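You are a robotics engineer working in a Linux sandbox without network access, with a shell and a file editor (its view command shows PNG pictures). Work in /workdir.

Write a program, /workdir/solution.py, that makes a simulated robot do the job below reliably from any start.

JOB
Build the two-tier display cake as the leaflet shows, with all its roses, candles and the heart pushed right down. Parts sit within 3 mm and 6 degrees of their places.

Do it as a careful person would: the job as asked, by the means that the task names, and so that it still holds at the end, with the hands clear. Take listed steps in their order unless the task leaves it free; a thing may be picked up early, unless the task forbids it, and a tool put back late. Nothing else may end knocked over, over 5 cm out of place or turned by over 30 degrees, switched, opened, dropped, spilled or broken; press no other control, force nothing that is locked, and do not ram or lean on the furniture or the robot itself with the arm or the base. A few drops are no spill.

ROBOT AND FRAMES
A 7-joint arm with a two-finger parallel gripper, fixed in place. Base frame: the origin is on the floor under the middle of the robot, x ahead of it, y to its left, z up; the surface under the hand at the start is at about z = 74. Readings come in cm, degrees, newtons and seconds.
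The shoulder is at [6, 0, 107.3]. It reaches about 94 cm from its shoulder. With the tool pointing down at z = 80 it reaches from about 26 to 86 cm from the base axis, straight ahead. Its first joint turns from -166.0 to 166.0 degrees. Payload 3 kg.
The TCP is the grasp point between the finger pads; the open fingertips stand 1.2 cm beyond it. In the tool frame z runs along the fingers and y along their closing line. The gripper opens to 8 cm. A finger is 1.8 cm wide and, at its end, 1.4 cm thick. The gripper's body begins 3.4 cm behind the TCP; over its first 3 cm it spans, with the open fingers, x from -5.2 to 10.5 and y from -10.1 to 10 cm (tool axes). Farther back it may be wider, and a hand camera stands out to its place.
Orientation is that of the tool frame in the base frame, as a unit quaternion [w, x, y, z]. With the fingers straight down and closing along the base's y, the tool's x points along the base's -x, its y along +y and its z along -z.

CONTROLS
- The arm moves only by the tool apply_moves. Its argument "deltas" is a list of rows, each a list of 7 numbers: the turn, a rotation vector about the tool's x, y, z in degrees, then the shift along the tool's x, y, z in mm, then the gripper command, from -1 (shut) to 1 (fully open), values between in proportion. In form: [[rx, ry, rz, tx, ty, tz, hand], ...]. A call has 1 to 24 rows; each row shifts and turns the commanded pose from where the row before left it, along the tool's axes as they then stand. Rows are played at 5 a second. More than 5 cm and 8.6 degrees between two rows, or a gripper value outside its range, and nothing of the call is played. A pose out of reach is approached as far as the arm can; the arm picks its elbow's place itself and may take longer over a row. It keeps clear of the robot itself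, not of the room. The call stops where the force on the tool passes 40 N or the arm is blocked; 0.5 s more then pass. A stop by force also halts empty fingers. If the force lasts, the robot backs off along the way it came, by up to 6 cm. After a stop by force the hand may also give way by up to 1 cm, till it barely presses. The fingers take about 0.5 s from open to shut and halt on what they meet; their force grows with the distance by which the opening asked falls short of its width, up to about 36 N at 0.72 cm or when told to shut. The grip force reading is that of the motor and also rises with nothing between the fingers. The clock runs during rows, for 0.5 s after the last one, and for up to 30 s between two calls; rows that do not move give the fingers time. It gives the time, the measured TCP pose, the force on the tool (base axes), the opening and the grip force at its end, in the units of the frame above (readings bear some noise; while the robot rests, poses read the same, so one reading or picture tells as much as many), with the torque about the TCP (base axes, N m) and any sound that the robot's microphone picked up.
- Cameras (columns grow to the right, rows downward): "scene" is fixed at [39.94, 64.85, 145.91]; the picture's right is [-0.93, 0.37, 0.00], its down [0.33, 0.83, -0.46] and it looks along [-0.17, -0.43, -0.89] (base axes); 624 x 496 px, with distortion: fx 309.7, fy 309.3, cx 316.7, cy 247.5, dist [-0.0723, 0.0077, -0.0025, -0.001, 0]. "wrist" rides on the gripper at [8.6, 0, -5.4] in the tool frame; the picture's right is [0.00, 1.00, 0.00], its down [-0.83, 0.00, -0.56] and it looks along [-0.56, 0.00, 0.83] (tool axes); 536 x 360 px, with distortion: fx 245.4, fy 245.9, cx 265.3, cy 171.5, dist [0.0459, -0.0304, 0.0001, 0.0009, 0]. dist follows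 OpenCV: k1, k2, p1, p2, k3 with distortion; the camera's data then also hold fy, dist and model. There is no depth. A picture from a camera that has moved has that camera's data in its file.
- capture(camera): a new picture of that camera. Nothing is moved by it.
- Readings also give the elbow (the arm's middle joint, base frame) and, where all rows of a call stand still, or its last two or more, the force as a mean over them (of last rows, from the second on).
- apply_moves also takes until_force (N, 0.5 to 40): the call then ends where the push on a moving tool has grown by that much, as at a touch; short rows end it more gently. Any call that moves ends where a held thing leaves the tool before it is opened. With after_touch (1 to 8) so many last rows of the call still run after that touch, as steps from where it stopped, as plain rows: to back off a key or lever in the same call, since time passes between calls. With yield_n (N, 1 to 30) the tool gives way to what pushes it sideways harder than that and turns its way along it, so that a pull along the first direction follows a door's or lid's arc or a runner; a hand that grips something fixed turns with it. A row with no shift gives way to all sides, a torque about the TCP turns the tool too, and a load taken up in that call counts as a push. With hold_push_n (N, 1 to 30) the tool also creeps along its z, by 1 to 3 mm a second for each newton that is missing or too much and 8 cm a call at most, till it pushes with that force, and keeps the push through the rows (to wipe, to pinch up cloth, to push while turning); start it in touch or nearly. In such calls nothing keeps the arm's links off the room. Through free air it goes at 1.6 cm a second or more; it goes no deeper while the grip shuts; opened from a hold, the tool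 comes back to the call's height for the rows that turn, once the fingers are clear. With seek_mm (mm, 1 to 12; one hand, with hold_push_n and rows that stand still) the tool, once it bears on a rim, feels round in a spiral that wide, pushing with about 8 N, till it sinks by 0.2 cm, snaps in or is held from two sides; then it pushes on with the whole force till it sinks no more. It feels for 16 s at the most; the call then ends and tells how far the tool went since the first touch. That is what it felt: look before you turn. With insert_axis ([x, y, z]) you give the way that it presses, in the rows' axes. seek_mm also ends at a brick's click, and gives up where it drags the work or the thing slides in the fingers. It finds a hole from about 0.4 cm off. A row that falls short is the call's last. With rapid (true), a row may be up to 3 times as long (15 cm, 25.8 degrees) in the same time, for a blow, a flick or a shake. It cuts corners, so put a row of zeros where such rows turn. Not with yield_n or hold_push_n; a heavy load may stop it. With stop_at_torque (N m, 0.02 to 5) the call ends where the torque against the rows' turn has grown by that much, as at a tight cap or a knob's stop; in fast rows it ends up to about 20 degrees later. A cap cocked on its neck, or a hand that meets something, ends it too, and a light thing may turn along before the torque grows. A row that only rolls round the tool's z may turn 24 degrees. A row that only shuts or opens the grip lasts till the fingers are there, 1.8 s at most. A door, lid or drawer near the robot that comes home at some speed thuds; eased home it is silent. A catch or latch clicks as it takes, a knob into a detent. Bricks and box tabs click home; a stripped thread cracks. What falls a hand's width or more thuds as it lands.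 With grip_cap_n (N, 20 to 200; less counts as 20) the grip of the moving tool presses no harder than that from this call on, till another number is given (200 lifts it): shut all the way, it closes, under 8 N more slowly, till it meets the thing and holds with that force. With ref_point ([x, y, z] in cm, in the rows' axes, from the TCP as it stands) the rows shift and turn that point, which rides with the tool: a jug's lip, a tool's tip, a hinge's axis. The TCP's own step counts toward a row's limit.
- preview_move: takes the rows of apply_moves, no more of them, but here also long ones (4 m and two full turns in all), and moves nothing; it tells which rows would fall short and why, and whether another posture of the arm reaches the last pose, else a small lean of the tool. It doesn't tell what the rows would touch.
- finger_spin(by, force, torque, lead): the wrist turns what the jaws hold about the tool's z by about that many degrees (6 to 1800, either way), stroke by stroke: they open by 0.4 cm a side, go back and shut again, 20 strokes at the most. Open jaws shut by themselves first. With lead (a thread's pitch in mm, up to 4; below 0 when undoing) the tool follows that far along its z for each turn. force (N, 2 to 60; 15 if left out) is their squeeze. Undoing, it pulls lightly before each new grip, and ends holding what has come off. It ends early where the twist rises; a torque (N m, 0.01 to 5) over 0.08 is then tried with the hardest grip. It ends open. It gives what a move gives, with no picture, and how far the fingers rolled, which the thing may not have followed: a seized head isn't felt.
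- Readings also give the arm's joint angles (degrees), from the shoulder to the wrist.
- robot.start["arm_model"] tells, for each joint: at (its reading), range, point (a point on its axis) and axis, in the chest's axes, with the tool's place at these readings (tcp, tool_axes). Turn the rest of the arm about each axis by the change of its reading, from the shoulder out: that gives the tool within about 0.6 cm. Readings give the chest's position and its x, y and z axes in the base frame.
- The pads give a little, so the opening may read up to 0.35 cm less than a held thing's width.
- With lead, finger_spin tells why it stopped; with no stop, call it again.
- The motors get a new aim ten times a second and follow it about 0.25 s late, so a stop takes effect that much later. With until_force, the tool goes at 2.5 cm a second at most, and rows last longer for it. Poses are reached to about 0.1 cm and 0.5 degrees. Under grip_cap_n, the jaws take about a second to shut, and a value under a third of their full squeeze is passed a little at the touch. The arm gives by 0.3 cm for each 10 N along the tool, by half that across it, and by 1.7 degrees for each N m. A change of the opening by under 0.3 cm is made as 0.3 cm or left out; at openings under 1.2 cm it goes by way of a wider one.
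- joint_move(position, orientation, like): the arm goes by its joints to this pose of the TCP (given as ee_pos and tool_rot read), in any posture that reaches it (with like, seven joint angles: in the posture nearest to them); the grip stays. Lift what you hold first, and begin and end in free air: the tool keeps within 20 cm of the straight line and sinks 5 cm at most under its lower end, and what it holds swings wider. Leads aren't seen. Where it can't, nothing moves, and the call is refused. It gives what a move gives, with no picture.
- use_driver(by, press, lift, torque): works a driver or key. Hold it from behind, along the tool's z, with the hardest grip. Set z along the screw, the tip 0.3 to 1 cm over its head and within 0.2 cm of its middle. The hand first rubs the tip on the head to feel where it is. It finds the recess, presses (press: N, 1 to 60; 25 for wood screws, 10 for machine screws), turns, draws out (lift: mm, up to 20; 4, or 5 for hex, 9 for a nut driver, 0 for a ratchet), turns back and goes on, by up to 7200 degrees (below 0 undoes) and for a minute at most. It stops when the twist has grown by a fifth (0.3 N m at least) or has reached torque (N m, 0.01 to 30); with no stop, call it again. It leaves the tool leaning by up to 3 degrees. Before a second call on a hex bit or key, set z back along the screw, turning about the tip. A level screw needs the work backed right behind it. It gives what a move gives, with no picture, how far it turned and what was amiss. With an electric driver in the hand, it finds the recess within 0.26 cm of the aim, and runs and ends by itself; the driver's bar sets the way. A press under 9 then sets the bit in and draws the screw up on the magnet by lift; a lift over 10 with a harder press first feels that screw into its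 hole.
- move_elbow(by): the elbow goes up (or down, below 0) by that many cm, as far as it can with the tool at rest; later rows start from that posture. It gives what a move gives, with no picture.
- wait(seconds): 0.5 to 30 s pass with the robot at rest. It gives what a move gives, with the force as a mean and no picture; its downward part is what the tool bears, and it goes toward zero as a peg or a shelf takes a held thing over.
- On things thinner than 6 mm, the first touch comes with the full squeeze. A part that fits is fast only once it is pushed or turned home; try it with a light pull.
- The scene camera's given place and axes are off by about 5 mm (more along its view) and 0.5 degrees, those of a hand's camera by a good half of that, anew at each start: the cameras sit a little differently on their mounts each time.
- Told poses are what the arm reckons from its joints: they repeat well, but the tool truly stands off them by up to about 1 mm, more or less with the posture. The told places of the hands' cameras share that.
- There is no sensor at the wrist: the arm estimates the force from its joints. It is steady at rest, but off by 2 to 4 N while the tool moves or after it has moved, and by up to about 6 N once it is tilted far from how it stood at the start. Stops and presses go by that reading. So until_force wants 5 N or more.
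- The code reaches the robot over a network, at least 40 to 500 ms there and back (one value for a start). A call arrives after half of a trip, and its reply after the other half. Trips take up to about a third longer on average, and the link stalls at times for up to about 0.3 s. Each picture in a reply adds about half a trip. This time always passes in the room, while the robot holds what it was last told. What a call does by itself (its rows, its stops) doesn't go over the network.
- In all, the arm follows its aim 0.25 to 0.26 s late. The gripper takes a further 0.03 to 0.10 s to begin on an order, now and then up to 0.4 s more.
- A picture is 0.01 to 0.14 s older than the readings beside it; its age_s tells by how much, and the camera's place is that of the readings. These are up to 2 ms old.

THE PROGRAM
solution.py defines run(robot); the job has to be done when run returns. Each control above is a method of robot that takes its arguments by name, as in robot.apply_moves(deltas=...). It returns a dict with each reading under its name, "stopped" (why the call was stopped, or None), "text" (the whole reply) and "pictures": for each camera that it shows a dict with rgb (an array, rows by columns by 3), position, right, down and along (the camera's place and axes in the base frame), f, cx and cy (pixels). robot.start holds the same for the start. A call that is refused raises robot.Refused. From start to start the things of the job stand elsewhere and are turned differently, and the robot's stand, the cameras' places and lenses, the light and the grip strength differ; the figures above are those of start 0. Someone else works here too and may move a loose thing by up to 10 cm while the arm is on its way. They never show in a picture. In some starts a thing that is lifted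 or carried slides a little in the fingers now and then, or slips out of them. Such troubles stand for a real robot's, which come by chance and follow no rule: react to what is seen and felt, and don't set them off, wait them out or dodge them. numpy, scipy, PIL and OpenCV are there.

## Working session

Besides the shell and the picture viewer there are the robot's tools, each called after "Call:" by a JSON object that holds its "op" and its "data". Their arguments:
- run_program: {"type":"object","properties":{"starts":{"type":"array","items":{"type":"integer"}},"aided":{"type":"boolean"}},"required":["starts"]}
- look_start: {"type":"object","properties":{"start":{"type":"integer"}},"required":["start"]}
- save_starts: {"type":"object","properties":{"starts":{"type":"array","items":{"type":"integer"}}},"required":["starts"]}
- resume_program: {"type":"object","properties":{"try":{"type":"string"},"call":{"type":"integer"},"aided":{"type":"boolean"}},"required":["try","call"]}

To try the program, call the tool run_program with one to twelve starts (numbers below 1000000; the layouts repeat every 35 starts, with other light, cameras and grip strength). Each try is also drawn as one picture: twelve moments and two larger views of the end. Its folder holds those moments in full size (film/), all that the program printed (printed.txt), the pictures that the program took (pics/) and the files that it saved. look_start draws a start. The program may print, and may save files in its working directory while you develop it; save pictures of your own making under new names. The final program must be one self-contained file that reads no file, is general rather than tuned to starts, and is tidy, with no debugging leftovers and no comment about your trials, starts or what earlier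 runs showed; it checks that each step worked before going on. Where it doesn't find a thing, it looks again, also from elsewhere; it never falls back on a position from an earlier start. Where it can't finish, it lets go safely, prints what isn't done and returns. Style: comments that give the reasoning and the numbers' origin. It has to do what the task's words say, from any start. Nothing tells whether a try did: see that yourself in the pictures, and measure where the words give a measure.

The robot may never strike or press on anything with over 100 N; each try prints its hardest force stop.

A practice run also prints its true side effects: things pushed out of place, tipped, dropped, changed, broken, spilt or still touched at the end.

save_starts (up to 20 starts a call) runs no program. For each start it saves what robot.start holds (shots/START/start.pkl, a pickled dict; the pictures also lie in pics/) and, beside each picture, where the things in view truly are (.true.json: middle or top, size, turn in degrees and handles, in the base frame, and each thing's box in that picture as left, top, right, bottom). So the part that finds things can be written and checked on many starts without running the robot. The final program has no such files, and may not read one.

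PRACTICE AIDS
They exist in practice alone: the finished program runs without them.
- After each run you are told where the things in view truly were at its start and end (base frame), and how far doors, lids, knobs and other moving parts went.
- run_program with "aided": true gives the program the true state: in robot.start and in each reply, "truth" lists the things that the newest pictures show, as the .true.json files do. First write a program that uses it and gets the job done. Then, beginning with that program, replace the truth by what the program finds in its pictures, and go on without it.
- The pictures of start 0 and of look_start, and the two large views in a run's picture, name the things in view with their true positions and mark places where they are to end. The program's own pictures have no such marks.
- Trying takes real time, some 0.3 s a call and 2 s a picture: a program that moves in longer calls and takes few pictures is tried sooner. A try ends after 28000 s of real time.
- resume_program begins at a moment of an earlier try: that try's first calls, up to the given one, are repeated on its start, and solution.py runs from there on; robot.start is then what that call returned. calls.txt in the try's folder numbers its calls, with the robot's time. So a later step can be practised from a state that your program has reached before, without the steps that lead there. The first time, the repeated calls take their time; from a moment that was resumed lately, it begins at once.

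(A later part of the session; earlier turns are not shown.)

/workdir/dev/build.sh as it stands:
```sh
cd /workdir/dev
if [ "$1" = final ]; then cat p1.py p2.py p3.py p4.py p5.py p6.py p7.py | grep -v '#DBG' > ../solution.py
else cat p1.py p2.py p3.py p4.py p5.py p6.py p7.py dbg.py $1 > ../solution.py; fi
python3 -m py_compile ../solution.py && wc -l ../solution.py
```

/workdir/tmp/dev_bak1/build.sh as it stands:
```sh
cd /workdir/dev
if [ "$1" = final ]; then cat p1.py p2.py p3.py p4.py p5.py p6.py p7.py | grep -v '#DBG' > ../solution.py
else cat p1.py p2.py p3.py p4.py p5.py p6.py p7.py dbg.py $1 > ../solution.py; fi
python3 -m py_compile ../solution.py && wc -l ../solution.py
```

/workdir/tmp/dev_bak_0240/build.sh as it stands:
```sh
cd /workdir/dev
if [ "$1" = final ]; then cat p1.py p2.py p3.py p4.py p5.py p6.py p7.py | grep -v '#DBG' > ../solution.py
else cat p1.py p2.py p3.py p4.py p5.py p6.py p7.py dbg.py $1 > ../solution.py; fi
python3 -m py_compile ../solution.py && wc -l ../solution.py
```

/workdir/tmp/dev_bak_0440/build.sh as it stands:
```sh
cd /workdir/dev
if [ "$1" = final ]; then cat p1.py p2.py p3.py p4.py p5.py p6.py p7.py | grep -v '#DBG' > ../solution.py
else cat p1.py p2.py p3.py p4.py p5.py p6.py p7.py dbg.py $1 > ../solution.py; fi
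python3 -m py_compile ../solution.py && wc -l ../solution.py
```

```bash
cd /workdir && cp solution.py tmp/debug_v3.py && bash dev/build.sh final && awk 'length>100' solution.py | wc -l && grep -n "DBG\|log(\|err(\|pickle\|open(" solution.py | head; python3 -m pyflakes solution.py 2>&1 | head; sed -n 1,330p solution.py
```

```text
2747 ../solution.py
0
432:    red, green, blue = np.moveaxis(np.log(cv2.GaussianBlur(rgb, (0, 0), 0.6) + 4), -1, 0)
437:        "white": (ramp(green, np.log(55), np.log(200)) * ramp(np.abs(warm), 0.24, 0.14)
1133:    def in_the_open(self, p, R, margin=2.5):
1152:        if self.in_the_open(p, R):
1164:                if self.in_the_open(there, R):
1174:            if not self.in_the_open(*forward(q), margin) or arm_gap(q, solids) < 1.5:
1187:        if apart(p, arm.p) > 12 and not self.in_the_open(*poses[count // 2]):
2678:        if not self.pilot.in_the_open(arm.p, arm.R):
python3.13: No module named pyflakes
"""Builds the two-tier display cake in the leaflet's order.

That is: four roses and four pillars into the cake, the plate onto the pillars, the top tier
into the plate's ring, then the heart and four candles into the tier.

The hand camera is first calibrated on the cake's holes. All things are found by fitting the
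outlines of simple models to the edges in its pictures, and the same models tell where the hand
has room. Each part is looked at closely, taken with a grip that can also put it in place,
looked at in the fingers, lowered by touch, and looked at again in its place. A part that lies
awkwardly is laid down anew first, or raked out of its corner. After a setback the hand backs
off, looks again and goes on.

Lengths are in cm and angles in degrees, in the base frame unless said otherwise. A pose is a
place `p` with axes `R` (as columns).
"""

from collections import Counter, namedtuple
from copy import copy
from functools import cached_property
from itertools import product
from math import dist

import cv2
import numpy as np
from scipy import ndimage
from scipy.optimize import least_squares
from scipy.spatial.transform import Rotation

UP = np.array([0.0, 0.0, 1.0])
TABLE = 74.0


# --------------------------------------------------------------------------------------
# Vectors and turns
# --------------------------------------------------------------------------------------

def unit(v):
    v = np.asarray(v, float)
    return v / np.linalg.norm(v)


def level(v):
    """The part of v that lies in the table's plane."""
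    return np.array([v[0], v[1], 0.0])


def apart(a, b):
    """The distance of two places as seen from above."""
    return dist(a[:2], b[:2])


def at_height(p, z):
    return np.array([p[0], p[1], z])


def heading(degrees):
    a = np.radians(degrees)
    return np.array([np.cos(a), np.sin(a), 0.0])


def azimuth(v):
    return float(np.degrees(np.arctan2(v[1], v[0])))


def wrap(degrees, period=360.0):
    return (degrees + period / 2) % period - period / 2


def turn(axis, degrees):
    return cv2.Rodrigues(unit(axis) * np.radians(degrees))[0]


def turn_vector(R):
    return Rotation.from_matrix(R).as_rotvec()


def turn_by(vector):
    return cv2.Rodrigues(np.asarray(vector, float))[0]


def angle_of(R):
    return float(np.degrees(np.arccos(np.clip((np.trace(R) - 1) / 2, -1, 1))))


def angle_between(a, b):
    return float(np.degrees(np.arccos(np.clip(unit(a) @ unit(b), -1, 1))))


def swing(a, b):
    """The smallest turn that takes direction a to direction b."""
    axis = np.cross(unit(a), unit(b))
    if np.linalg.norm(axis) < 1e-9:
        axis = frame(a)[:, 0]
    return turn(axis, angle_between(a, b))


def frame(z, x=None):
    """Axes (as columns) with the given z, and with x as near to the given one as can be."""
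    z = unit(z)
    x = np.eye(3)[np.argmin(np.abs(z))] if x is None else np.asarray(x, float)
    x = unit(x - z * (x @ z))
    return np.column_stack([x, np.cross(z, x), z])


# --------------------------------------------------------------------------------------
# The arm's kinematics (link lengths and joint ranges as robot.start["arm_model"] has them)
# --------------------------------------------------------------------------------------

SHOULDER = np.array([6.0, 0.0, 107.3])
UPPER_ARM = np.array([8.25, 0.0, 31.6])
FOREARM = np.array([-8.25, 0.0, 38.4])
WRIST_TO_TCP = np.array([-8.8, 0.0, 20.7])
# Joint 4 reads 27 degrees with the arm stretched; 36 keeps it off that singular posture.
RANGES = np.array([[-164, 164], [-99, 99], [-164, 164], [36, 174], [-164, 164], [-33, 179],
                   [-209, 119]], float)


def about_z(a):
    R = np.zeros(np.shape(a) + (3, 3))
    R[..., 0, 0] = R[..., 1, 1] = np.cos(a)
    R[..., 1, 0] = np.sin(a)
    R[..., 0, 1] = -np.sin(a)
    R[..., 2, 2] = 1
    return R


def about_y(a):
    R = np.zeros(np.shape(a) + (3, 3))
    R[..., 0, 0] = R[..., 2, 2] = np.cos(a)
    R[..., 0, 2] = np.sin(a)
    R[..., 2, 0] = -np.sin(a)
    R[..., 1, 1] = 1
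    return R


def chain(joints):
    """For one posture: the seven joints' axes, a point on each, the TCP and the tool's axes."""
    q = np.radians(joints)
    z, y = about_z(q), about_y(q)
    first = z[0] @ y[1]
    upper = first @ z[2]
    elbow = SHOULDER + upper @ UPPER_ARM
    fore = upper @ y[3]
    wrist = elbow + fore @ FOREARM
    last = fore @ z[4] @ y[5]
    p = wrist + last @ WRIST_TO_TCP
    axes = np.array([UP, first[:, 1], upper[:, 2], upper[:, 1], fore[:, 2], last[:, 1], last[:, 2]])
    return axes, np.array([SHOULDER] * 3 + [elbow, wrist, wrist, p]), p, last @ z[6]


def forward(joints):
    return chain(joints)[2:]


def follow(joints, p, R):
    """The posture that a short straight move ends in: the arm turns its joints least."""
    q = np.array(joints, float)
    for _ in range(8):
        axes, points, now, facing = chain(q)
        # Turns count 30 cm to the radian, about the length of the hand and wrist.
        error = np.concatenate([p - now, 30 * cv2.Rodrigues(R @ facing.T)[0].ravel()])
        if np.abs(error).max() < 0.05:
            return q if ((q > RANGES[:, 0]) & (q < RANGES[:, 1])).all() else None
        J = np.hstack([np.cross(axes, now - points), 30 * axes]).T
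        q += np.degrees(J.T @ np.linalg.solve(J @ J.T + 0.5 * np.eye(6), error))
    return None


def postures(p, R):
    """All postures that reach a tool pose, in closed form for each 3 degrees of joint 7."""
    q7 = np.radians(np.arange(RANGES[6, 0], RANGES[6, 1], 3.0))
    last = R @ about_z(-q7)
    to_shoulder = np.einsum("nji,nj->ni", last, SHOULDER - p + last @ WRIST_TO_TCP)
    a, b = np.linalg.norm(UPPER_ARM), np.linalg.norm(FOREARM)
    cosine = ((to_shoulder ** 2).sum(1) - a * a - b * b) / (2 * a * b)
    stretched = np.arctan2(UPPER_ARM[0], UPPER_ARM[2]) - np.arctan2(FOREARM[0], FOREARM[2])
    q4 = np.arccos(np.clip(cosine, -1, 1)) + stretched
    in_forearm = -(FOREARM + about_y(-q4) @ UPPER_ARM)
    ratio = in_forearm[:, 2] / np.hypot(to_shoulder[:, 0], to_shoulder[:, 2])
    wrist = p - last @ WRIST_TO_TCP - SHOULDER
    # The wrist keeps 20 cm from the robot's own column.
    ok = ((np.abs(cosine) < 1) & (np.abs(ratio) < 1)
          & (np.linalg.norm(np.maximum(wrist, [-np.inf, -np.inf, 0]), axis=1) > 20))
    if not ok.any():
        return np.empty((0, 7))
    q7, last, to_shoulder, q4, in_forearm, ratio = (
        v[ok] for v in (q7, last, to_shoulder, q4, in_forearm, ratio))
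    found = []
    for sign in (1, -1):
        q6 = sign * np.arccos(ratio) - np.arctan2(to_shoulder[:, 0], to_shoulder[:, 2])
        w = np.einsum("nij,nj->ni", about_y(q6), to_shoulder)
        q5 = np.arctan2(0, in_forearm[:, 0]) - np.arctan2(w[:, 1], w[:, 0])
        upper = last @ about_y(-q6) @ about_z(-q5) @ about_y(-q4)
        for side in (1, -1):
            found.append(np.column_stack([
                np.arctan2(side * upper[:, 1, 2], side * upper[:, 0, 2]),
                side * np.arccos(np.clip(upper[:, 2, 2], -1, 1)),
                np.arctan2(side * upper[:, 2, 1], -side * upper[:, 2, 0]), q4, q5, q6, q7]))
    middle = RANGES.mean(1)
    q = wrap(np.degrees(np.vstack(found)) - middle) + middle
    facing = np.abs(wrap(q[:, 0] - azimuth(p - SHOULDER))) < 75
    return q[((q > RANGES[:, 0]) & (q < RANGES[:, 1])).all(1) & facing]


def strain(q):
    """How awkward a posture is: near a joint's end, elbow swung out, leaning back."""
    margin = np.minimum(q - RANGES[:, 0] + [0, 0, 0, 12, 0, 0, 0], RANGES[:, 1] - q)
    return ((np.maximum(0, 25 - margin) ** 2).sum(-1) / 100 + (q[..., 2] / 50) ** 2
            + (q[..., 4] / 110) ** 2 + (np.maximum(0, -25 - q[..., 1]) / 15) ** 2)


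def best_posture(p, R):
    q = postures(p, R)
    return q[np.argmin(strain(q))] if len(q) else None


# --------------------------------------------------------------------------------------
# Room for the hand: points on the robot against simple solids
# --------------------------------------------------------------------------------------

def box_skin(xs, ys, zs, step):
    """Points on the faces of a box."""
    axes = [np.linspace(lo, hi, int(np.ceil((hi - lo) / step)) + 1) for lo, hi in (xs, ys, zs)]
    grid = np.stack(np.meshgrid(*axes, indexing="ij"), -1)
    outer = np.ones(grid.shape[:3], bool)
    outer[1:-1, 1:-1, 1:-1] = False
    return grid[outer]


def hand_body():
    """The gripper's body in the tool frame, as measured on its pictures and by touch."""
    body = box_skin((-2.2, 2.2), (-9.2, 9.2), (-10.5, -3.4), 0.8)
    back = -3.4 - body[:, 2]
    body[:, 0] *= 1 + back / 17
    body[:, 1] *= 1 + 0.1 * np.minimum(back / 1.5, 1)
    camera = box_skin((-1.3, 1.3), (-2.1, 2.1), (-2.4, 0.1), 0.8) @ CAMERA_BLOCK.T + CAMERA_PLACE
    bracket = np.linspace([8.5, 0, -7], [3, 0, -10], 8)
    return np.vstack([body, camera, bracket + [0, 1, 0], bracket - [0, 1, 0],
                      box_skin((-5.2, -2.5), (-2.1, 2.1), (-9.2, -4.6), 0.8),
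                      box_skin((-3.6, 3.6), (-9, 9), (-17, -10.5), 1.8)])


def finger():
    """One finger, y counted outward from its pad: 1.4 thick at the tip, 2.4 farther back."""
    points = box_skin((-0.9, 0.9), (0, 1.35), (-3.4, 1.2), 0.46)
    back = np.clip((-0.3 - points[:, 2]) / 1.7, 0, 1)
    points[:, 0] *= 1 + 0.17 * back
    points[:, 1] *= 1 + 0.78 * back
    return points


CAMERA_PLACE = np.array([8.6, 0.0, -5.4])
CAMERA_AXES = np.column_stack([[0, 1, 0], [-0.8275, 0, -0.5613], [-0.5613, 0, 0.8275]])
CAMERA_BLOCK = CAMERA_AXES[:, [1, 0, 2]]
HAND_BODY, FINGER = hand_body(), finger()


def finger_points(opening):
    one = FINGER + [0, opening / 2, 0]
    return np.vstack([one, one * [1, -1, 1]])


def arm_balls(joints):
    """Centres and radii of balls that cover the wrist, the forearm and the elbow."""
    axes, points, p, R = chain(joints)
    elbow, wrist, across = points[3], points[4], axes[5]
    centres = [p - R[:, 2] * back for back in (14.5, 19, 24.5)]
    centres += [(centres[1] + wrist) / 2, wrist, wrist + 7 * across, wrist - 7 * across]
    centres += [wrist + (elbow - wrist) * t for t in (0.2, 0.4, 0.6, 0.8, 1.0)]
    return np.array(centres), np.array([4.8, 5, 5.5, 5.5, 6, 5.5, 5.5, 9, 8, 7, 8, 10])


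class Can:
    """A cylinder from one end's middle to the other's."""

    def __init__(self, a, b, radius):
        self.centre, self.axis = (a + b) / 2, unit(b - a)
        self.half, self.radius = np.linalg.norm(b - a) / 2, radius
        self.size = np.hypot(self.half, radius)

    def distance(self, points):
        d = points - self.centre
        along = d @ self.axis
        out = np.sqrt(np.maximum((d * d) @ np.ones(3) - along ** 2, 0)) - self.radius
        over = np.abs(along) - self.half
        return (np.hypot(np.maximum(out, 0), np.maximum(over, 0))
                + np.minimum(np.maximum(out, over), 0))


class Box:
    def __init__(self, centre, axes, size):
        self.centre, self.axes, self.half = centre, axes, np.asarray(size, float) / 2
        self.size = np.linalg.norm(self.half)

    def distance(self, points):
        d = np.abs((points - self.centre) @ self.axes) - self.half
        return np.linalg.norm(np.maximum(d, 0), axis=-1) + np.minimum(d.max(-1), 0)


def gap(points, solids, enough=3.0):
    """The least distance from the points to the solids, counted up to `enough`."""
    middle = (points.min(0) + points.max(0)) / 2
    spread = np.sqrt(((points - middle) ** 2).sum(1).max())
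    least = enough
    for solid in solids:
        if (dist(solid.centre, middle) - solid.size - spread < least
                and solid.distance(middle) - spread < least):
            least = min(least, solid.distance(points).min())
    return least


def arm_gap(joints, solids):
    centres, radii = arm_balls(joints)
    return min([(centres[:, 2] - radii).min() - TABLE]
               + [(solid.distance(centres) - radii).min() for solid in solids])


# --------------------------------------------------------------------------------------
# The arm
# --------------------------------------------------------------------------------------

class Setback(Exception):
    """A step did not go as planned; the job looks again and tries anew."""


class Arm:
    """The robot's controls in base-frame terms, with the newest readings."""

    def __init__(self, robot):
        self.robot = robot
```

Call:
{"op": "run_program", "data": {"starts": [300,301,302,303,304,305,306,307,308,309,310,311]}}

```text
start 300: the program ran to its end; ended at 1026 s after 547 calls; force stops 0; side effects: none; picture: runs/078_start300/film.png
truly, at the start (base frame, cm): cake pillar middle [51.3, 35.4, 75.1], turned -81.0 degrees; sugar rose middle [64.2, -24.9, 76.7], turned -100.0 degrees; cake pillar middle [32.1, 24.7, 75.1], turned -144.0 degrees; sugar rose middle [63.3, -30.0, 76.7], turned -100.0 degrees; cake pillar middle [85.0, 22.1, 75.1], turned -156.0 degrees; sugar rose middle [62.4, -35.1, 76.7], turned -100.0 degrees; cake pillar middle [34.6, 15.3, 75.1], turned 50.0 degrees; sugar rose middle [69.3, -25.7, 76.7], turned -100.0 degrees; separator plate middle [66.9, 30.2, 77.6], turned -78.0 degrees; top tier middle [75.3, 13.8, 76.7], turned -90.0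 degrees; heart topper middle [51.9, -39.8, 74.6], turned 168.0 degrees; cake candle middle [68.4, -30.9, 78.9], turned -100.0 degrees; cake candle middle [67.5, -36.0, 78.9], turned -100.0 degrees; cake candle middle [74.4, -26.6, 78.9], turned -100.0 degrees; cake candle middle [73.5, -31.7, 78.9], turned -100.0 degrees; decoration block middle [68.4, -30.9, 75.5], turned -100.0 degrees
truly, at the end (base frame, cm): cake pillar middle [59.3, -7.4, 83.9], turned -177.0 degrees; sugar rose middle [63.5, 4.9, 81.9], turned -39.0 degrees; cake pillar middle [59.2, 1.4, 83.9], turned 1.0 degrees; sugar rose middle [55.8, -3.0, 81.9], turned 11.0 degrees; cake pillar middle [68.0, -7.4, 83.9], turned -129.0 degrees; sugar rose middle [63.6, -10.7, 81.9], turned -70.0 degrees; separator plate middle [63.6, -3.0, 87.8], turned -179.0 degrees; top tier middle [63.6, -3.0, 90.3], turned -180.0 degrees; heart topper middle [63.6, -3.0, 95.5], turned 91.0 degrees; cake candle middle [61.2, -5.5, 95.0], turned -70.0 degrees; cake candle middle [66.0, -5.4, 95.0], turned 51.0 degrees; cake candle middle [66.0, -0.5, 95.0], turned 19.0 degrees; cake candle middle [61.2, -0.6, 95.0], turned -91.0 degrees; display cake middle [63.6, -3.0, 78.1], turned -90.0 degrees; pillar block middle [54.6, 21.5, 75.5], turned -90.0 degrees
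The cake is built.

start 301: the program ran to its end; ended at 1019 s after 592 calls; force stops 0; side effects: none; picture: runs/078_start301/film.png
truly, at the start (base frame, cm): cake pillar middle [20.0, 40.9, 75.1], turned 3.0 degrees; sugar rose middle [73.0, 23.7, 76.7], turned -58.0 degrees; cake pillar middle [34.2, 40.0, 75.1], turned 58.0 degrees; sugar rose middle [75.7, 19.3, 76.7], turned -58.0 degrees; cake pillar middle [16.4, 53.5, 75.1], turned 0.0 degrees; sugar rose middle [78.5, 14.9, 76.7], turned -58.0 degrees; cake pillar middle [24.8, 28.6, 75.1], turned 31.0 degrees; sugar rose middle [77.4, 26.4, 76.7], turned -58.0 degrees; separator plate middle [45.8, 72.5, 77.6], turned -30.0 degrees; top tier middle [54.1, 59.5, 76.7], turned -45.0 degrees; heart topper middle [59.4, 6.1, 74.6], turned 95.0 degrees; cake candle middle [80.1, 22.0, 78.9], turned -58.0 degrees; cake candle middle [82.9, 17.6, 78.9], turned -58.0 degrees; cake candle middle [81.8, 29.2, 78.9], turned -58.0 degrees; cake candle middle [84.5, 24.8, 78.9], turned -58.0 degrees; display cake middle [57.7, 39.3, 78.1], turned -45.0 degrees
truly, at the end (base frame, cm): cake pillar middle [57.6, 33.1, 83.9], turned -151.0 degrees; cake pillar middle [51.4, 39.3, 83.9], turned -103.0 degrees; sugar rose middle [63.1, 33.7, 81.9], turned 67.0 degrees; cake pillar middle [57.7, 45.4, 83.9], turned 24.0 degrees; sugar rose middle [52.1, 44.8, 81.9], turned -53.0 degrees; sugar rose middle [52.0, 33.7, 81.9], turned -13.0 degrees; separator plate middle [57.6, 39.2, 87.8], turned -45.0 degrees; top tier middle [57.6, 39.1, 90.3], turned 135.0 degrees; heart topper middle [57.6, 39.1, 95.5], turned 135.0 degrees; cake candle middle [61.0, 39.1, 95.0], turned -112.0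 degrees; cake candle middle [57.6, 42.5, 95.0], turned 38.0 degrees; cake candle middle [57.6, 35.7, 95.0], turned -24.0 degrees; cake candle middle [54.1, 39.1, 95.0], turned -36.0 degrees; display cake middle [57.6, 39.2, 78.1], turned -46.0 degrees; pillar block middle [34.0, 50.3, 75.5], turned -45.0 degrees
The cake is built.

start 302: the program ran to its end; ended at 1219 s after 652 calls; force stops 0; side effects: none; picture: runs/078_start302/film.png
truly, at the start (base frame, cm): cake pillar middle [46.9, 26.4, 75.1], turned 156.0 degrees; sugar rose middle [66.4, -13.1, 76.7], turned -84.0 degrees; cake pillar middle [43.7, 32.1, 75.1], turned -103.0 degrees; sugar rose middle [67.0, -18.3, 76.7], turned -84.0 degrees; cake pillar middle [44.3, 41.7, 75.1], turned 2.0 degrees; sugar rose middle [67.5, -23.4, 76.7], turned -84.0 degrees; cake pillar middle [79.3, 10.2, 75.1], turned -167.0 degrees; sugar rose middle [71.6, -12.5, 76.7], turned -84.0 degrees; separator plate middle [68.7, 41.7, 77.6], turned -84.0 degrees; top tier middle [75.7, 25.4, 76.7], turned -76.0 degrees; heart topper middle [46.5, -19.3, 74.6], turned 167.0 degrees; cake candle middle [72.1, -17.7, 78.9], turned -84.0 degrees; cake candle middle [72.7, -22.8, 78.9], turned -84.0 degrees; cake candle middle [76.7, -11.9, 78.9], turned -84.0 degrees; cake candle middle [77.3, -17.1, 78.9], turned -84.0 degrees; display cake middle [63.6, 7.0, 78.1], turned -90.0 degrees
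truly, at the end (base frame, cm): cake pillar middle [59.2, 2.6, 83.9], turned 164.0 degrees; sugar rose middle [63.5, -0.8, 81.9], turned 127.0 degrees; cake pillar middle [68.0, 11.3, 83.9], turned -19.0 degrees; sugar rose middle [63.6, 14.8, 81.9], turned 47.0 degrees; cake pillar middle [59.3, 11.4, 83.9], turned -79.0 degrees; sugar rose middle [55.9, 7.0, 81.9], turned 127.0 degrees; separator plate middle [63.7, 7.0, 87.8], turned -180.0 degrees; top tier middle [63.7, 6.9, 90.3], turned 179.0 degrees; heart topper middle [63.7, 6.9, 95.5], turned 90.0 degrees; cake candle middle [61.3, 9.3, 95.0], turned 67.0 degrees; cake candle middle [66.1, 9.3, 95.0], turned -64.0 degrees; cake candle middle [61.3, 4.5, 95.0], turned 16.0 degrees; cake candle middle [66.1, 4.4, 95.0], turned -3.0 degrees; display cake middle [63.6, 7.0, 78.1], turned -90.0 degrees; pillar block middle [54.6, 31.5, 75.5], turned -90.0 degrees
The cake is built.

start 303: the program ran to its end; ended at 1290 s after 560 calls; force stops 0; side effects: none; picture: runs/078_start303/film.png
truly, at the start (base frame, cm): cake pillar middle [40.7, 37.5, 75.1], turned -99.0 degrees; sugar rose middle [50.6, -12.2, 76.7], turned -76.0 degrees; cake pillar middle [47.0, 45.1, 75.1], turned 133.0 degrees; sugar rose middle [51.8, -17.2, 76.7], turned -76.0 degrees; cake pillar middle [78.8, 8.6, 75.4], turned 115.0 degrees; sugar rose middle [53.1, -22.3, 76.7], turned -76.0 degrees; cake pillar middle [44.4, 22.5, 75.1], turned 54.0 degrees; sugar rose middle [55.6, -10.9, 76.7], turned -76.0 degrees; separator plate middle [69.9, 40.1, 77.6], turned -66.0 degrees; top tier middle [75.3, 23.8, 76.7], turned -90.0 degrees; heart topper middle [78.1, -7.4, 74.6], turned -138.0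 degrees; cake candle middle [56.9, -16.0, 78.9], turned -76.0 degrees; cake candle middle [58.2, -21.0, 78.9], turned -76.0 degrees; cake candle middle [60.6, -9.6, 78.9], turned -76.0 degrees; cake candle middle [61.9, -14.7, 78.9], turned -76.0 degrees; display cake middle [63.6, 7.0, 78.1], turned -90.0 degrees
truly, at the end (base frame, cm): cake pillar middle [68.0, 2.6, 83.9], turned -122.0 degrees; sugar rose middle [71.4, 7.1, 81.9], turned -117.0 degrees; cake pillar middle [68.0, 11.4, 83.9], turned -21.0 degrees; sugar rose middle [63.6, -0.7, 81.9], turned 4.0 degrees; cake pillar middle [80.3, 5.0, 75.1], turned -64.0 degrees; sugar rose middle [63.7, 14.8, 81.9], turned 55.0 degrees; cake pillar middle [59.2, 2.6, 83.9], turned 93.0 degrees; sugar rose middle [55.8, 7.0, 81.9], turned 123.0 degrees; separator plate middle [69.9, 40.1, 77.6], turned -66.0 degrees; top tier middle [75.3, 23.8, 76.7], turned -90.0 degrees; heart topper middle [78.1, -7.4, 74.6], turned -138.0 degrees; cake candle middle [56.8, -15.9, 78.9], turned -76.0 degrees; cake candle middle [53.1, -22.2, 78.9], turned -65.0 degrees; cake candle middle [51.8, -17.2, 78.9], turned 124.0 degrees; cake candle middle [50.5, -12.1, 78.9], turned -145.0 degrees; display cake middle [63.6, 7.0, 78.1], turned -90.0 degrees
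Trying again: the pillar is not where it was.
Trying again: the hand can't get at the pillar.
Trying again: the hand can't get at the pillar.
Trying again: the hand can't get at the pillar.
Trying again: the hand can't get at the pillar.
Trying again: the hand can't get at the pillar.
Trying again: the hand can't get at the pillar.
Trying again: the hand can't get at the pillar.
Trying again: the hand can't get at the pillar.
Trying again: the hand can't get at the pillar.
Trying again: the hand can't get at the pillar.
Trying again: the hand can't get at the pillar.
Trying again: the hand can't get at the pillar.
Trying again: the hand can't get at the pillar.
Trying again: the hand can't get at the pillar.
Trying again: the hand can't get at the pillar.
Not in place: 1 of 4 pillar, 1 of 1 plate, 1 of 1 tier, 1 of 1 heart, 4 of 4 candle.

start 304: the program ran to its end; ended at 1326 s after 704 calls; force stops 0; side effects: none; picture: runs/078_start304/film.png
truly, at the start (base frame, cm): cake pillar middle [37.9, 22.4, 75.1], turned 12.0 degrees; sugar rose middle [47.0, -20.9, 76.7], turned -57.0 degrees; cake pillar middle [60.3, 18.0, 75.1], turned 179.0 degrees; sugar rose middle [49.9, -25.2, 76.7], turned -57.0 degrees; cake pillar middle [43.7, 13.2, 75.1], turned 96.0 degrees; sugar rose middle [52.7, -29.6, 76.7], turned -57.0 degrees; cake pillar middle [45.8, 36.3, 75.1], turned -153.0 degrees; sugar rose middle [51.4, -18.0, 76.7], turned -57.0 degrees; separator plate middle [68.7, 35.0, 77.6], turned -69.0 degrees; top tier middle [75.3, 18.8, 76.7], turned -90.0 degrees; heart topper middle [79.4, -6.2, 74.6], turned 10.0 degrees; cake candle middle [54.2, -22.4, 78.9], turned -57.0 degrees; cake candle middle [57.1, -26.8, 78.9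], turned -57.0 degrees; cake candle middle [55.8, -15.2, 78.9], turned -57.0 degrees; cake candle middle [58.6, -19.6, 78.9], turned -57.0 degrees; decoration block middle [54.2, -22.4, 75.5], turned -57.0 degrees
truly, at the end (base frame, cm): cake pillar middle [59.2, 6.4, 83.9], turned -7.0 degrees; sugar rose middle [63.5, 9.8, 81.9], turned 93.0 degrees; cake pillar middle [59.2, -2.4, 83.9], turned 150.0 degrees; sugar rose middle [55.8, 2.0, 81.9], turned -7.0 degrees; cake pillar middle [68.0, -2.4, 83.9], turned -120.0 degrees; sugar rose middle [63.6, -5.8, 81.9], turned -48.0 degrees; separator plate middle [63.7, 2.0, 87.8], turned 180.0 degrees; top tier middle [63.7, 1.9, 90.3], turned 180.0 degrees; heart topper middle [63.7, 1.9, 95.5], turned 91.0 degrees; cake candle middle [66.2, 4.3, 95.0], turned 123.0 degrees; cake candle middle [66.2, -0.5, 95.0], turned -156.0 degrees; cake candle middle [61.3, -0.5, 95.0], turned -128.0 degrees; cake candle middle [61.3, 4.4, 95.0], turned 123.0 degrees; display cake middle [63.6, 2.0, 78.1], turned -90.0 degrees; pillar block middle [54.6, 26.5, 75.5], turned -90.0 degrees; decoration block middle [54.2, -22.5, 75.5], turned -57.0 degrees
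The cake is built.

start 305: the program ran to its end; ended at 1429 s after 742 calls; force stops 0; side effects: none; picture: runs/078_start305/film.png
truly, at the start (base frame, cm): cake pillar middle [38.4, 29.5, 75.1], turned -55.0 degrees; sugar rose middle [53.2, -29.9, 76.7], turned -66.0 degrees; cake pillar middle [46.9, 32.2, 75.1], turned 180.0 degrees; sugar rose middle [55.3, -34.7, 76.7], turned -66.0 degrees; cake pillar middle [51.3, 42.5, 75.1], turned -49.0 degrees; sugar rose middle [57.4, -39.5, 76.7], turned -66.0 degrees; cake pillar middle [79.4, -4.9, 75.1], turned 59.0 degrees; sugar rose middle [58.0, -27.8, 76.7], turned -66.0 degrees; separator plate middle [70.7, 31.1, 77.6], turned -93.0 degrees; top tier middle [75.0, 14.2, 76.7], turned -86.0 degrees; heart topper middle [72.4, -30.3, 74.6], turned 119.0 degrees; cake candle middle [60.1, -32.6, 78.9], turned -66.0 degrees; cake candle middle [62.2, -37.4, 78.9], turned -66.0 degrees; cake candle middle [62.8, -25.8, 78.9], turned -66.0 degrees; cake candle middle [64.8, -30.5, 78.9], turned -66.0 degrees; display cake middle [63.6, -3.0, 78.1], turned -90.0 degrees
truly, at the end (base frame, cm): cake pillar middle [59.3, -7.4, 83.9], turned 161.0 degrees; cake pillar middle [68.0, -7.3, 83.9], turned -148.0 degrees; sugar rose middle [63.6, -10.8, 81.9], turned 125.0 degrees; sugar rose middle [63.6, 4.8, 81.9], turned 16.0 degrees; cake pillar middle [59.3, 1.4, 83.9], turned 57.0 degrees; sugar rose middle [55.8, -3.0, 81.9], turned 142.0 degrees; separator plate middle [63.7, -2.9, 87.8], turned -179.0 degrees; top tier middle [63.7, -3.1, 90.3], turned 180.0 degrees; heart topper middle [63.7, -3.1, 95.5], turned 91.0 degrees; cake candle middle [66.1, -0.7, 95.0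], turned -147.0 degrees; cake candle middle [61.3, -0.7, 95.0], turned 99.0 degrees; cake candle middle [66.1, -5.5, 95.0], turned 174.0 degrees; cake candle middle [61.3, -5.5, 95.0], turned -16.0 degrees; display cake middle [63.6, -3.0, 78.1], turned -90.0 degrees; pillar block middle [54.6, 21.5, 75.5], turned -90.0 degrees; decoration block middle [60.1, -32.6, 75.5], turned -66.0 degrees
Trying again: the tier has been moved.
The cake is built.

start 306: the program ran to its end; ended at 1053 s after 612 calls; force stops 0; side effects: none; picture: runs/078_start306/film.png
truly, at the start (base frame, cm): cake pillar middle [28.2, 44.6, 75.1], turned 131.0 degrees; sugar rose middle [60.7, 21.6, 76.7], turned -26.0 degrees; cake pillar middle [31.1, 52.8, 75.1], turned 45.0 degrees; sugar rose middle [65.4, 19.3, 76.7], turned -26.0 degrees; cake pillar middle [21.7, 57.9, 75.1], turned 128.0 degrees; sugar rose middle [70.1, 17.1, 76.7], turned -26.0 degrees; cake pillar middle [35.5, 38.3, 75.1], turned -115.0 degrees; sugar rose middle [63.0, 26.3, 76.7], turned -26.0 degrees; separator plate middle [42.3, 79.3, 77.6], turned -43.0 degrees; top tier middle [48.7, 63.4, 76.7], turned -61.0 degrees; heart topper middle [78.5, 35.2, 74.6], turned 177.0 degrees; cake candle middle [67.7, 24.0, 78.9], turned -26.0 degrees; cake candle middle [72.4, 21.7, 78.9], turned -26.0 degrees; cake candle middle [65.3, 30.9, 78.9], turned -26.0 degrees; cake candle middle [69.9, 28.7, 78.9], turned -26.0 degrees; pillar block middle [34.0, 57.3, 75.5], turned -45.0 degrees
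truly, at the end (base frame, cm): cake pillar middle [57.7, 40.2, 83.9], turned -150.0 degrees; sugar rose middle [63.2, 52.0, 81.9], turned 76.0 degrees; cake pillar middle [51.5, 46.4, 83.9], turned -169.0 degrees; sugar rose middle [63.3, 40.9, 81.9], turned -11.0 degrees; sugar rose middle [52.2, 51.9, 81.9], turned 100.0 degrees; cake pillar middle [57.7, 52.6, 83.9], turned 87.0 degrees; sugar rose middle [52.2, 40.8, 81.9], turned -11.0 degrees; separator plate middle [57.7, 46.5, 87.8], turned -45.0 degrees; top tier middle [57.7, 46.4, 90.3], turned -45.0 degrees; heart topper middle [57.7, 46.4, 95.5], turned 135.0 degrees; cake candle middle [54.2, 46.4, 95.0], turned -19.0 degrees; cake candle middle [57.7, 43.0, 95.0], turned -130.0 degrees; cake candle middle [61.1, 46.4, 95.0], turned -72.0 degrees; cake candle middle [57.7, 49.8, 95.0], turned 69.0 degrees; display cake middle [57.7, 46.4, 78.1], turned -45.0 degrees; decoration block middle [67.7, 24.0, 75.5], turned -26.0 degrees
The cake is built.

start 307: the program ran to its end; ended at 1419 s after 741 calls; force stops 0; side effects: none; picture: runs/078_start307/film.png
truly, at the start (base frame, cm): cake pillar middle [44.2, 51.5, 75.1], turned -156.0 degrees; sugar rose middle [59.4, 16.3, 76.7], turned -43.0 degrees; cake pillar middle [29.2, 40.6, 75.1], turned -160.0 degrees; sugar rose middle [63.1, 12.7, 76.7], turned -43.0 degrees; cake pillar middle [42.5, 21.1, 75.1], turned -49.0 degrees; sugar rose middle [66.9, 9.1, 76.7], turned -43.0 degrees; cake pillar middle [67.5, 51.5, 75.1], turned -61.0 degrees; sugar rose middle [62.9, 20.1, 76.7], turned -43.0 degrees; separator plate middle [38.9, 65.2, 77.6], turned -44.0 degrees; top tier middle [55.2, 61.1, 76.7],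 turned -45.0 degrees; heart topper middle [80.1, 5.1, 74.6], turned 33.0 degrees; cake candle middle [66.7, 16.5, 78.9], turned -43.0 degrees; cake candle middle [70.5, 12.9, 78.9], turned -43.0 degrees; cake candle middle [66.5, 23.8, 78.9], turned -43.0 degrees; cake candle middle [70.3, 20.3, 78.9], turned -43.0 degrees; pillar block middle [34.0, 50.3, 75.5], turned -45.0 degrees
truly, at the end (base frame, cm): cake pillar middle [57.7, 33.2, 83.9], turned -133.0 degrees; sugar rose middle [63.2, 44.8, 81.9], turned -80.0 degrees; sugar rose middle [63.1, 33.8, 81.9], turned 152.0 degrees; cake pillar middle [57.7, 45.6, 83.9], turned 24.0 degrees; sugar rose middle [52.2, 44.9, 81.9], turned -29.0 degrees; cake pillar middle [51.4, 39.3, 83.9], turned -36.0 degrees; sugar rose middle [52.1, 33.8, 81.9], turned 141.0 degrees; separator plate middle [57.6, 39.4, 87.8], turned -135.0 degrees; top tier middle [57.5, 39.3, 90.3], turned 135.0 degrees; heart topper middle [57.5, 39.3, 95.5], turned 135.0 degrees; cake candle middle [57.5, 42.7, 95.0], turned -139.0 degrees; cake candle middle [60.9, 39.3, 95.0], turned -38.0 degrees; cake candle middle [54.1, 39.4, 95.0], turned -71.0 degrees; cake candle middle [57.5, 36.0, 95.0], turned -19.0 degrees; display cake middle [57.7, 39.3, 78.1], turned -45.0 degrees; decoration block middle [66.6, 16.5, 75.5], turned -44.0 degrees
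The cake is built.

start 308: the program ran to its end; ended at 1102 s after 556 calls; force stops 0; side effects: none; picture: runs/078_start308/film.png
truly, at the start (base frame, cm): cake pillar middle [35.2, 20.5, 75.1], turned 169.0 degrees; sugar rose middle [43.2, -23.1, 76.7], turned -87.0 degrees; cake pillar middle [49.8, 35.7, 75.1], turned -88.0 degrees; sugar rose middle [43.5, -28.3, 76.7], turned -87.0 degrees; cake pillar middle [58.3, 13.6, 75.1], turned -130.0 degrees; sugar rose middle [43.7, -33.5, 76.7], turned -87.0 degrees; cake pillar middle [39.6, 32.7, 75.1], turned 131.0 degrees; sugar rose middle [48.4, -22.9, 76.7], turned -87.0 degrees; separator plate middle [60.6, 29.6, 77.6], turned -66.0 degrees; top tier middle [70.3, 13.8, 76.7], turned -90.0 degrees; heart topper middle [63.5, -36.0, 74.6], turned 139.0 degrees; cake candle middle [48.6, -28.1, 78.9], turned -87.0 degrees; cake candle middle [48.9, -33.2, 78.9], turned -87.0 degrees; cake candle middle [53.6, -22.6, 78.9], turned -87.0 degrees; cake candle middle [53.8, -27.8, 78.9], turned -87.0 degrees; decoration block middle [48.6, -28.1, 75.5], turned -87.0 degrees
truly, at the end (base frame, cm): cake pillar middle [54.3, 1.4, 83.9], turned 78.0 degrees; sugar rose middle [50.9, -3.1, 81.9], turned 124.0 degrees; cake pillar middle [54.3, -7.4, 83.9], turned 150.0 degrees; sugar rose middle [58.6, 4.8, 81.9], turned 42.0 degrees; cake pillar middle [63.0, -7.4, 83.9], turned -131.0 degrees; sugar rose middle [58.7, -10.8, 81.9], turned 123.0 degrees; separator plate middle [58.8, -3.0, 87.8], turned -90.0 degrees; top tier middle [58.7, -3.1, 90.3], turned -179.0 degrees; heart topper middle [58.7, -3.1, 95.5], turned -89.0 degrees; cake candle middle [61.0, -0.7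, 95.0], turned 44.0 degrees; cake candle middle [61.1, -5.5, 95.0], turned -37.0 degrees; cake candle middle [56.3, -0.7, 95.0], turned -46.0 degrees; cake candle middle [56.3, -5.5, 95.0], turned -166.0 degrees; display cake middle [58.6, -3.0, 78.1], turned -90.0 degrees; pillar block middle [39.0, 16.2, 75.5], turned -103.0 degrees; decoration block middle [48.6, -28.1, 75.5], turned -87.0 degrees
The cake is built.

start 309: the program ran to its end; ended at 1197 s after 634 calls; force stops 0; side effects: none; picture: runs/078_start309/film.png
truly, at the start (base frame, cm): cake pillar middle [40.8, 29.6, 75.1], turned -98.0 degrees; sugar rose middle [56.5, -14.9, 76.7], turned -101.0 degrees; cake pillar middle [38.9, 20.1, 75.1], turned 164.0 degrees; sugar rose middle [55.5, -19.9, 76.7], turned -101.0 degrees; cake pillar middle [59.2, 20.1, 75.1], turned 10.0 degrees; sugar rose middle [54.5, -25.0, 76.7], turned -101.0 degrees; cake pillar middle [53.4, 19.8, 75.1], turned 0.0 degrees; sugar rose middle [61.6, -15.9, 76.7], turned -101.0 degrees; separator plate middle [64.3, 32.2, 77.6], turned -87.0 degrees; top tier middle [70.3, 18.8, 76.7], turned -90.0 degrees; heart topper middle [36.6, -24.8, 74.6], turned -102.0 degrees; cake candle middle [60.6, -21.0, 78.9], turned -101.0 degrees; cake candle middle [59.6, -26.1, 78.9], turned -101.0 degrees; cake candle middle [66.7, -16.9, 78.9], turned -101.0 degrees; cake candle middle [65.7, -22.0, 78.9], turned -101.0 degrees; decoration block middle [60.6, -21.0, 75.5], turned -101.0 degrees
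truly, at the end (base frame, cm): cake pillar middle [63.0, 6.4, 83.9], turned -65.0 degrees; sugar rose middle [58.6, -5.7, 81.9], turned -111.0 degrees; sugar rose middle [58.7, 9.8, 81.9], turned 138.0 degrees; cake pillar middle [54.2, -2.3, 83.9], turned 128.0 degrees; sugar rose middle [50.8, 2.1, 81.9], turned -171.0 degrees; cake pillar middle [54.2, 6.5, 83.9], turned 18.0 degrees; separator plate middle [58.6, 2.1, 87.8], turned 180.0 degrees; top tier middle [58.6, 2.0, 90.3], turned 180.0 degrees; heart topper middle [58.6, 1.9, 95.5], turned -90.0 degrees; cake candle middle [61.0, -0.4, 95.0], turned 100.0 degrees; cake candle middle [56.2, -0.5, 95.0], turned -81.0 degrees; cake candle middle [56.3, 4.4, 95.0], turned 108.0 degrees; cake candle middle [61.0, 4.3, 95.0], turned -140.0 degrees; display cake middle [58.6, 2.0, 78.1], turned -90.0 degrees; pillar block middle [47.7, 27.0, 75.5], turned -99.0 degrees; decoration block middle [60.6, -21.0, 75.5], turned -101.0 degrees
Trying again: the pillar has been moved.
Trying again: the bar has been moved.
The cake is built.

start 310: the program ran to its end; ended at 1048 s after 574 calls; force stops 0; side effects: none; picture: runs/078_start310/film.png
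truly, at the start (base frame, cm): cake pillar middle [40.7, 21.4, 75.1], turned 155.0 degrees; sugar rose middle [62.9, -24.5, 76.7], turned -70.0 degrees; cake pillar middle [44.1, 12.5, 75.1], turned -74.0 degrees; sugar rose middle [64.6, -29.4, 76.7], turned -70.0 degrees; cake pillar middle [42.4, 38.1, 75.1], turned -127.0 degrees; sugar rose middle [66.4, -34.3, 76.7], turned -70.0 degrees; cake pillar middle [45.1, 1.4, 75.1], turned 17.0 degrees; sugar rose middle [67.8, -22.8, 76.7], turned -70.0 degrees; separator plate middle [71.2, 30.8, 77.6], turned -95.0 degrees; top tier middle [74.4, 14.8, 76.7], turned -95.0 degrees; heart topper middle [41.5, -31.1, 74.6], turned 88.0 degrees; cake candle middle [69.5, -27.7, 78.9], turned -70.0 degrees; cake candle middle [71.3, -32.6, 78.9], turned -70.0 degrees; cake candle middle [72.7, -21.0, 78.9], turned -70.0 degrees; cake candle middle [74.4, -25.9, 78.9], turned -70.0 degrees; pillar block middle [54.6, 21.5, 75.5], turned -90.0 degrees
truly, at the end (base frame, cm): cake pillar middle [68.0, -7.4, 83.9], turned -141.0 degrees; cake pillar middle [59.3, -7.4, 83.9], turned 129.0 degrees; sugar rose middle [63.5, -10.8, 81.9], turned 119.0 degrees; sugar rose middle [63.6, 4.8, 81.9], turned -108.0 degrees; cake pillar middle [59.3, 1.4, 83.9], turned 49.0 degrees; sugar rose middle [55.9, -3.0, 81.9], turned 149.0 degrees; separator plate middle [63.7, -3.0, 87.8], turned 180.0 degrees; top tier middle [63.7, -3.1, 90.3], turned -180.0 degrees; heart topper middle [63.7, -3.1, 95.5], turned 90.0 degrees; cake candle middle [61.3, -0.7, 95.0], turned 99.0 degrees; cake candle middle [61.3, -5.5, 95.0], turned -40.0 degrees; cake candle middle [66.1, -0.6, 95.0], turned -160.0 degrees; cake candle middle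 [66.1, -5.5, 95.0], turned 19.0 degrees; display cake middle [63.6, -3.0, 78.1], turned -90.0 degrees; pillar block middle [54.6, 21.5, 75.5], turned -90.0 degrees; decoration block middle [69.6, -27.7, 75.5], turned -70.0 degrees
The cake is built.

start 311: the program ran to its end; ended at 1067 s after 556 calls; force stops 0; side effects: none; picture: runs/078_start311/film.png
truly, at the start (base frame, cm): cake pillar middle [67.6, 15.9, 75.1], turned -154.0 degrees; sugar rose middle [56.6, -21.4, 76.7], turned -88.0 degrees; cake pillar middle [40.5, 23.9, 75.1], turned -46.0 degrees; sugar rose middle [56.8, -26.6, 76.7], turned -88.0 degrees; cake pillar middle [47.4, -5.2, 75.1], turned -136.0 degrees; sugar rose middle [57.0, -31.8, 76.7], turned -88.0 degrees; cake pillar middle [43.2, 8.7, 75.1], turned -159.0 degrees; sugar rose middle [61.8, -21.2, 76.7], turned -88.0 degrees; separator plate middle [70.2, 32.7, 77.6], turned -68.0 degrees; top tier middle [75.3, 13.8, 76.7], turned -90.0 degrees; heart topper middle [56.3, -41.8, 74.6], turned -46.0 degrees; cake candle middle [62.0, -26.4, 78.9], turned -88.0 degrees; cake candle middle [62.2, -31.6, 78.9], turned -88.0 degrees; cake candle middle [67.0, -21.0, 78.9], turned -88.0 degrees; cake candle middle [67.2, -26.2, 78.9], turned -88.0 degrees
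truly, at the end (base frame, cm): cake pillar middle [59.3, -7.4, 83.9], turned 158.0 degrees; cake pillar middle [59.2, 1.4, 83.9], turned 20.0 degrees; sugar rose middle [63.7, -10.8, 81.9], turned 122.0 degrees; sugar rose middle [63.6, 4.8, 81.9], turned -77.0 degrees; cake pillar middle [68.0, -7.4, 83.9], turned -131.0 degrees; sugar rose middle [55.8, -2.9, 81.9], turned -38.0 degrees; separator plate middle [63.7, -3.0, 87.8], turned -180.0 degrees; top tier middle [63.6, -3.0, 90.3], turned 180.0 degrees; heart topper middle [63.6, -3.1, 95.5], turned 90.0 degrees; cake candle middle [66.0, -5.4, 95.0], turned -29.0 degrees; cake candle middle [61.3, -0.6, 95.0], turned 71.0 degrees; cake candle middle [66.0, -0.6, 95.0], turned -168.0 degrees; cake candle middle [61.2, -5.4, 95.0], turned -47.0 degrees; display cake middle [63.6, -3.0, 78.1], turned -90.0 degrees; decoration block middle [62.1, -26.4, 75.5], turned -88.0 degrees; pillar block middle [54.6, 21.5, 75.5], turned -90.0 degrees
The cake is built.
```

```bash
cd /workdir && cp solution.py tmp/final_v3.py; ls runs/078_start303 | head; grep -c . runs/078_start303/calls.txt; grep -n capture runs/078_start303/calls.txt | awk '{print $1,$2,$3,$4}' | tr '\n' ';' | cut -c1-3000; cat tmp/strip.py; cat tmp/q14.py
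```

```text
calls.txt
film
film.png
pics
printed.txt
solution.py
560
1:1 0.1 s capture;2:2 0.2 s capture;4:4 3.7 s capture;6:6 6.3 s capture;8:8 9.6 s capture;10:10 11.8 s capture;12:12 13.9 s capture;14:14 16.0 s capture;16:16 19.3 s capture;18:18 22.5 s capture;21:21 29.6 s capture;23:23 51.2 s capture;26:26 58.7 s capture;35:35 74.3 s capture;37:37 76.7 s capture;47:47 94.7 s capture;49:49 106.2 s capture;53:53 113.7 s capture;64:64 131.0 s capture;67:67 136.0 s capture;77:77 154.3 s capture;79:79 161.6 s capture;84:84 171.2 s capture;94:94 186.8 s capture;96:96 190.0 s capture;104:104 206.4 s capture;106:106 212.0 s capture;113:113 222.7 s capture;125:125 240.3 s capture;128:128 244.5 s capture;138:138 262.4 s capture;140:140 268.0 s capture;145:145 275.5 s capture;155:155 291.1 s capture;159:159 296.6 s capture;169:169 315.2 s capture;175:175 323.7 s capture;180:180 330.6 s capture;191:191 347.4 s capture;197:197 355.3 s capture;207:207 373.0 s capture;212:212 379.9 s capture;216:216 385.1 s capture;220:220 393.8 s capture;222:222 397.5 s capture;225:225 404.7 s capture;228:228 415.9 s capture;233:233 422.6 s capture;242:242 439.4 s capture;245:245 447.0 s capture;255:255 465.3 s capture;262:262 475.2 s capture;266:266 508.2 s capture;269:269 514.0 s capture;281:281 558.2 s capture;282:282 558.4 s capture;289:289 573.0 s capture;291:291 575.5 s capture;293:293 578.0 s capture;295:295 610.6 s capture;296:296 610.7 s capture;303:303 622.8 s capture;305:305 625.5 s capture;307:307 628.0 s capture;310:310 662.0 s capture;311:311 662.1 s capture;317:317 673.1 s capture;319:319 676.6 s capture;321:321 679.7 s capture;325:325 692.1 s capture;331:331 700.6 s capture;341:341 718.6 s capture;343:343 723.7 s capture;345:345 738.0 s capture;348:348 740.8 s capture;361:361 763.0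 s capture;366:366 769.9 s capture;376:376 787.5 s capture;378:378 792.5 s capture;380:380 807.0 s capture;384:384 812.9 s capture;393:393 828.8 s capture;398:398 835.0 s capture;408:408 852.4 s capture;410:410 857.2 s capture;413:413 871.3 s capture;415:415 875.0 s capture;418:418 882.1 s capture;420:420 889.7 s capture;423:423 904.8 s capture;425:425 908.5 s capture;428:428 915.7 s capture;430:430 922.6 s capture;433:433 938.1 s capture;435:435 941.8 s capture;438:438 949.0 s capture;440:440 956.0 s capture;443:443 971.1 s capture;445:445 974.9 s capture;448:448 982.1 s capture;450:450 986.5 s capture;453:453 997.5 s capture;455:455 1001.2 s capture;458:458 1008.4 s capture;460:460 1012.9 s capture;463:463 1027.7 s capture;465:465 1031.4 s capture;468:468 1038.5 s capture;470:470 1045.4 s capture;473:473 1060.6 s capture;475:475 1064.3 s capture;478:478 1071.5 s capture;480:480 1075.8 s capture;483:483 1087.7 s capture;485:485 1091.4 s capture;488:488 1098.6 s capture;490:490 1102.9 s capture;493:493 1113.8 s capture;495:495 1117.5 s capture;498:498 1124.7 s capture;500:500 1129.0 s capture;503:503 1144.0 s capture;505:505 1147.7 s capture;508:508 1154.8 s capture;510:510 1159.2 s capture;513:513 1169.9 s capture;515:515 1173.6 s capture;518:518 
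import glob,json,cv2,numpy as np,sys
fs=sorted(glob.glob('runs/*%s/pics/*_wrist.png'%sys.argv[1]))
sel=[f for f in fs if int(sys.argv[2])<=int(f.split('/')[-1].split('_')[0])<=int(sys.argv[3])]
ims=[]
for f in sel:
    im=cv2.resize(cv2.imread(f),(268,180),interpolation=cv2.INTER_AREA); cv2.putText(im,f.split('/')[-1][:3],(3,14),0,.5,(0,255,255),1); ims.append(im)
while len(ims)%5: ims.append(ims[0]*0)
cv2.imwrite('tmp/a.png',np.vstack([np.hstack(ims[i:i+5]) for i in range(0,len(ims),5)]))
import sys; A=sys.argv[1:]; sys.argv=['x']
exec(open('tmp/vw.py').read().split("if __name__")[0])
import time
V=views(A[0]); v=V[int(A[1])]; j=job_at(v); sc=j.scene; rel=lambda t: np.round(sc.cake.R.T@(t.middle-sc.cake.p),1)[:2]
n=[0,0.]; _r=j.raking
def rk(*a):
    t=time.time(); s=_r(*a); n[0]+=1; n[1]+=time.time()-t; return s
j.raking=rk
for part in list(sc.lying_about(A[2] if len(A)>2 else 'pillar')):
    if j.plan_move(part,HEMMED_IN)[1]: continue
    for lean,side in ((0,1),):
        candle,station=j.borrowing(sc.lying_about('candle'),lean,side); sc.held=candle.seen_from(station.p,station.R)
        t=time.time(); n[:]=0,0; f=j.plan_push(part); sc.held=None
        print(rel(part),lean,side,f and (round(float(f[1].cost),1),rel(f[0].after)),'%.0fs raking %d %.0fs'%(time.time()-t,*n),flush=True)
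```

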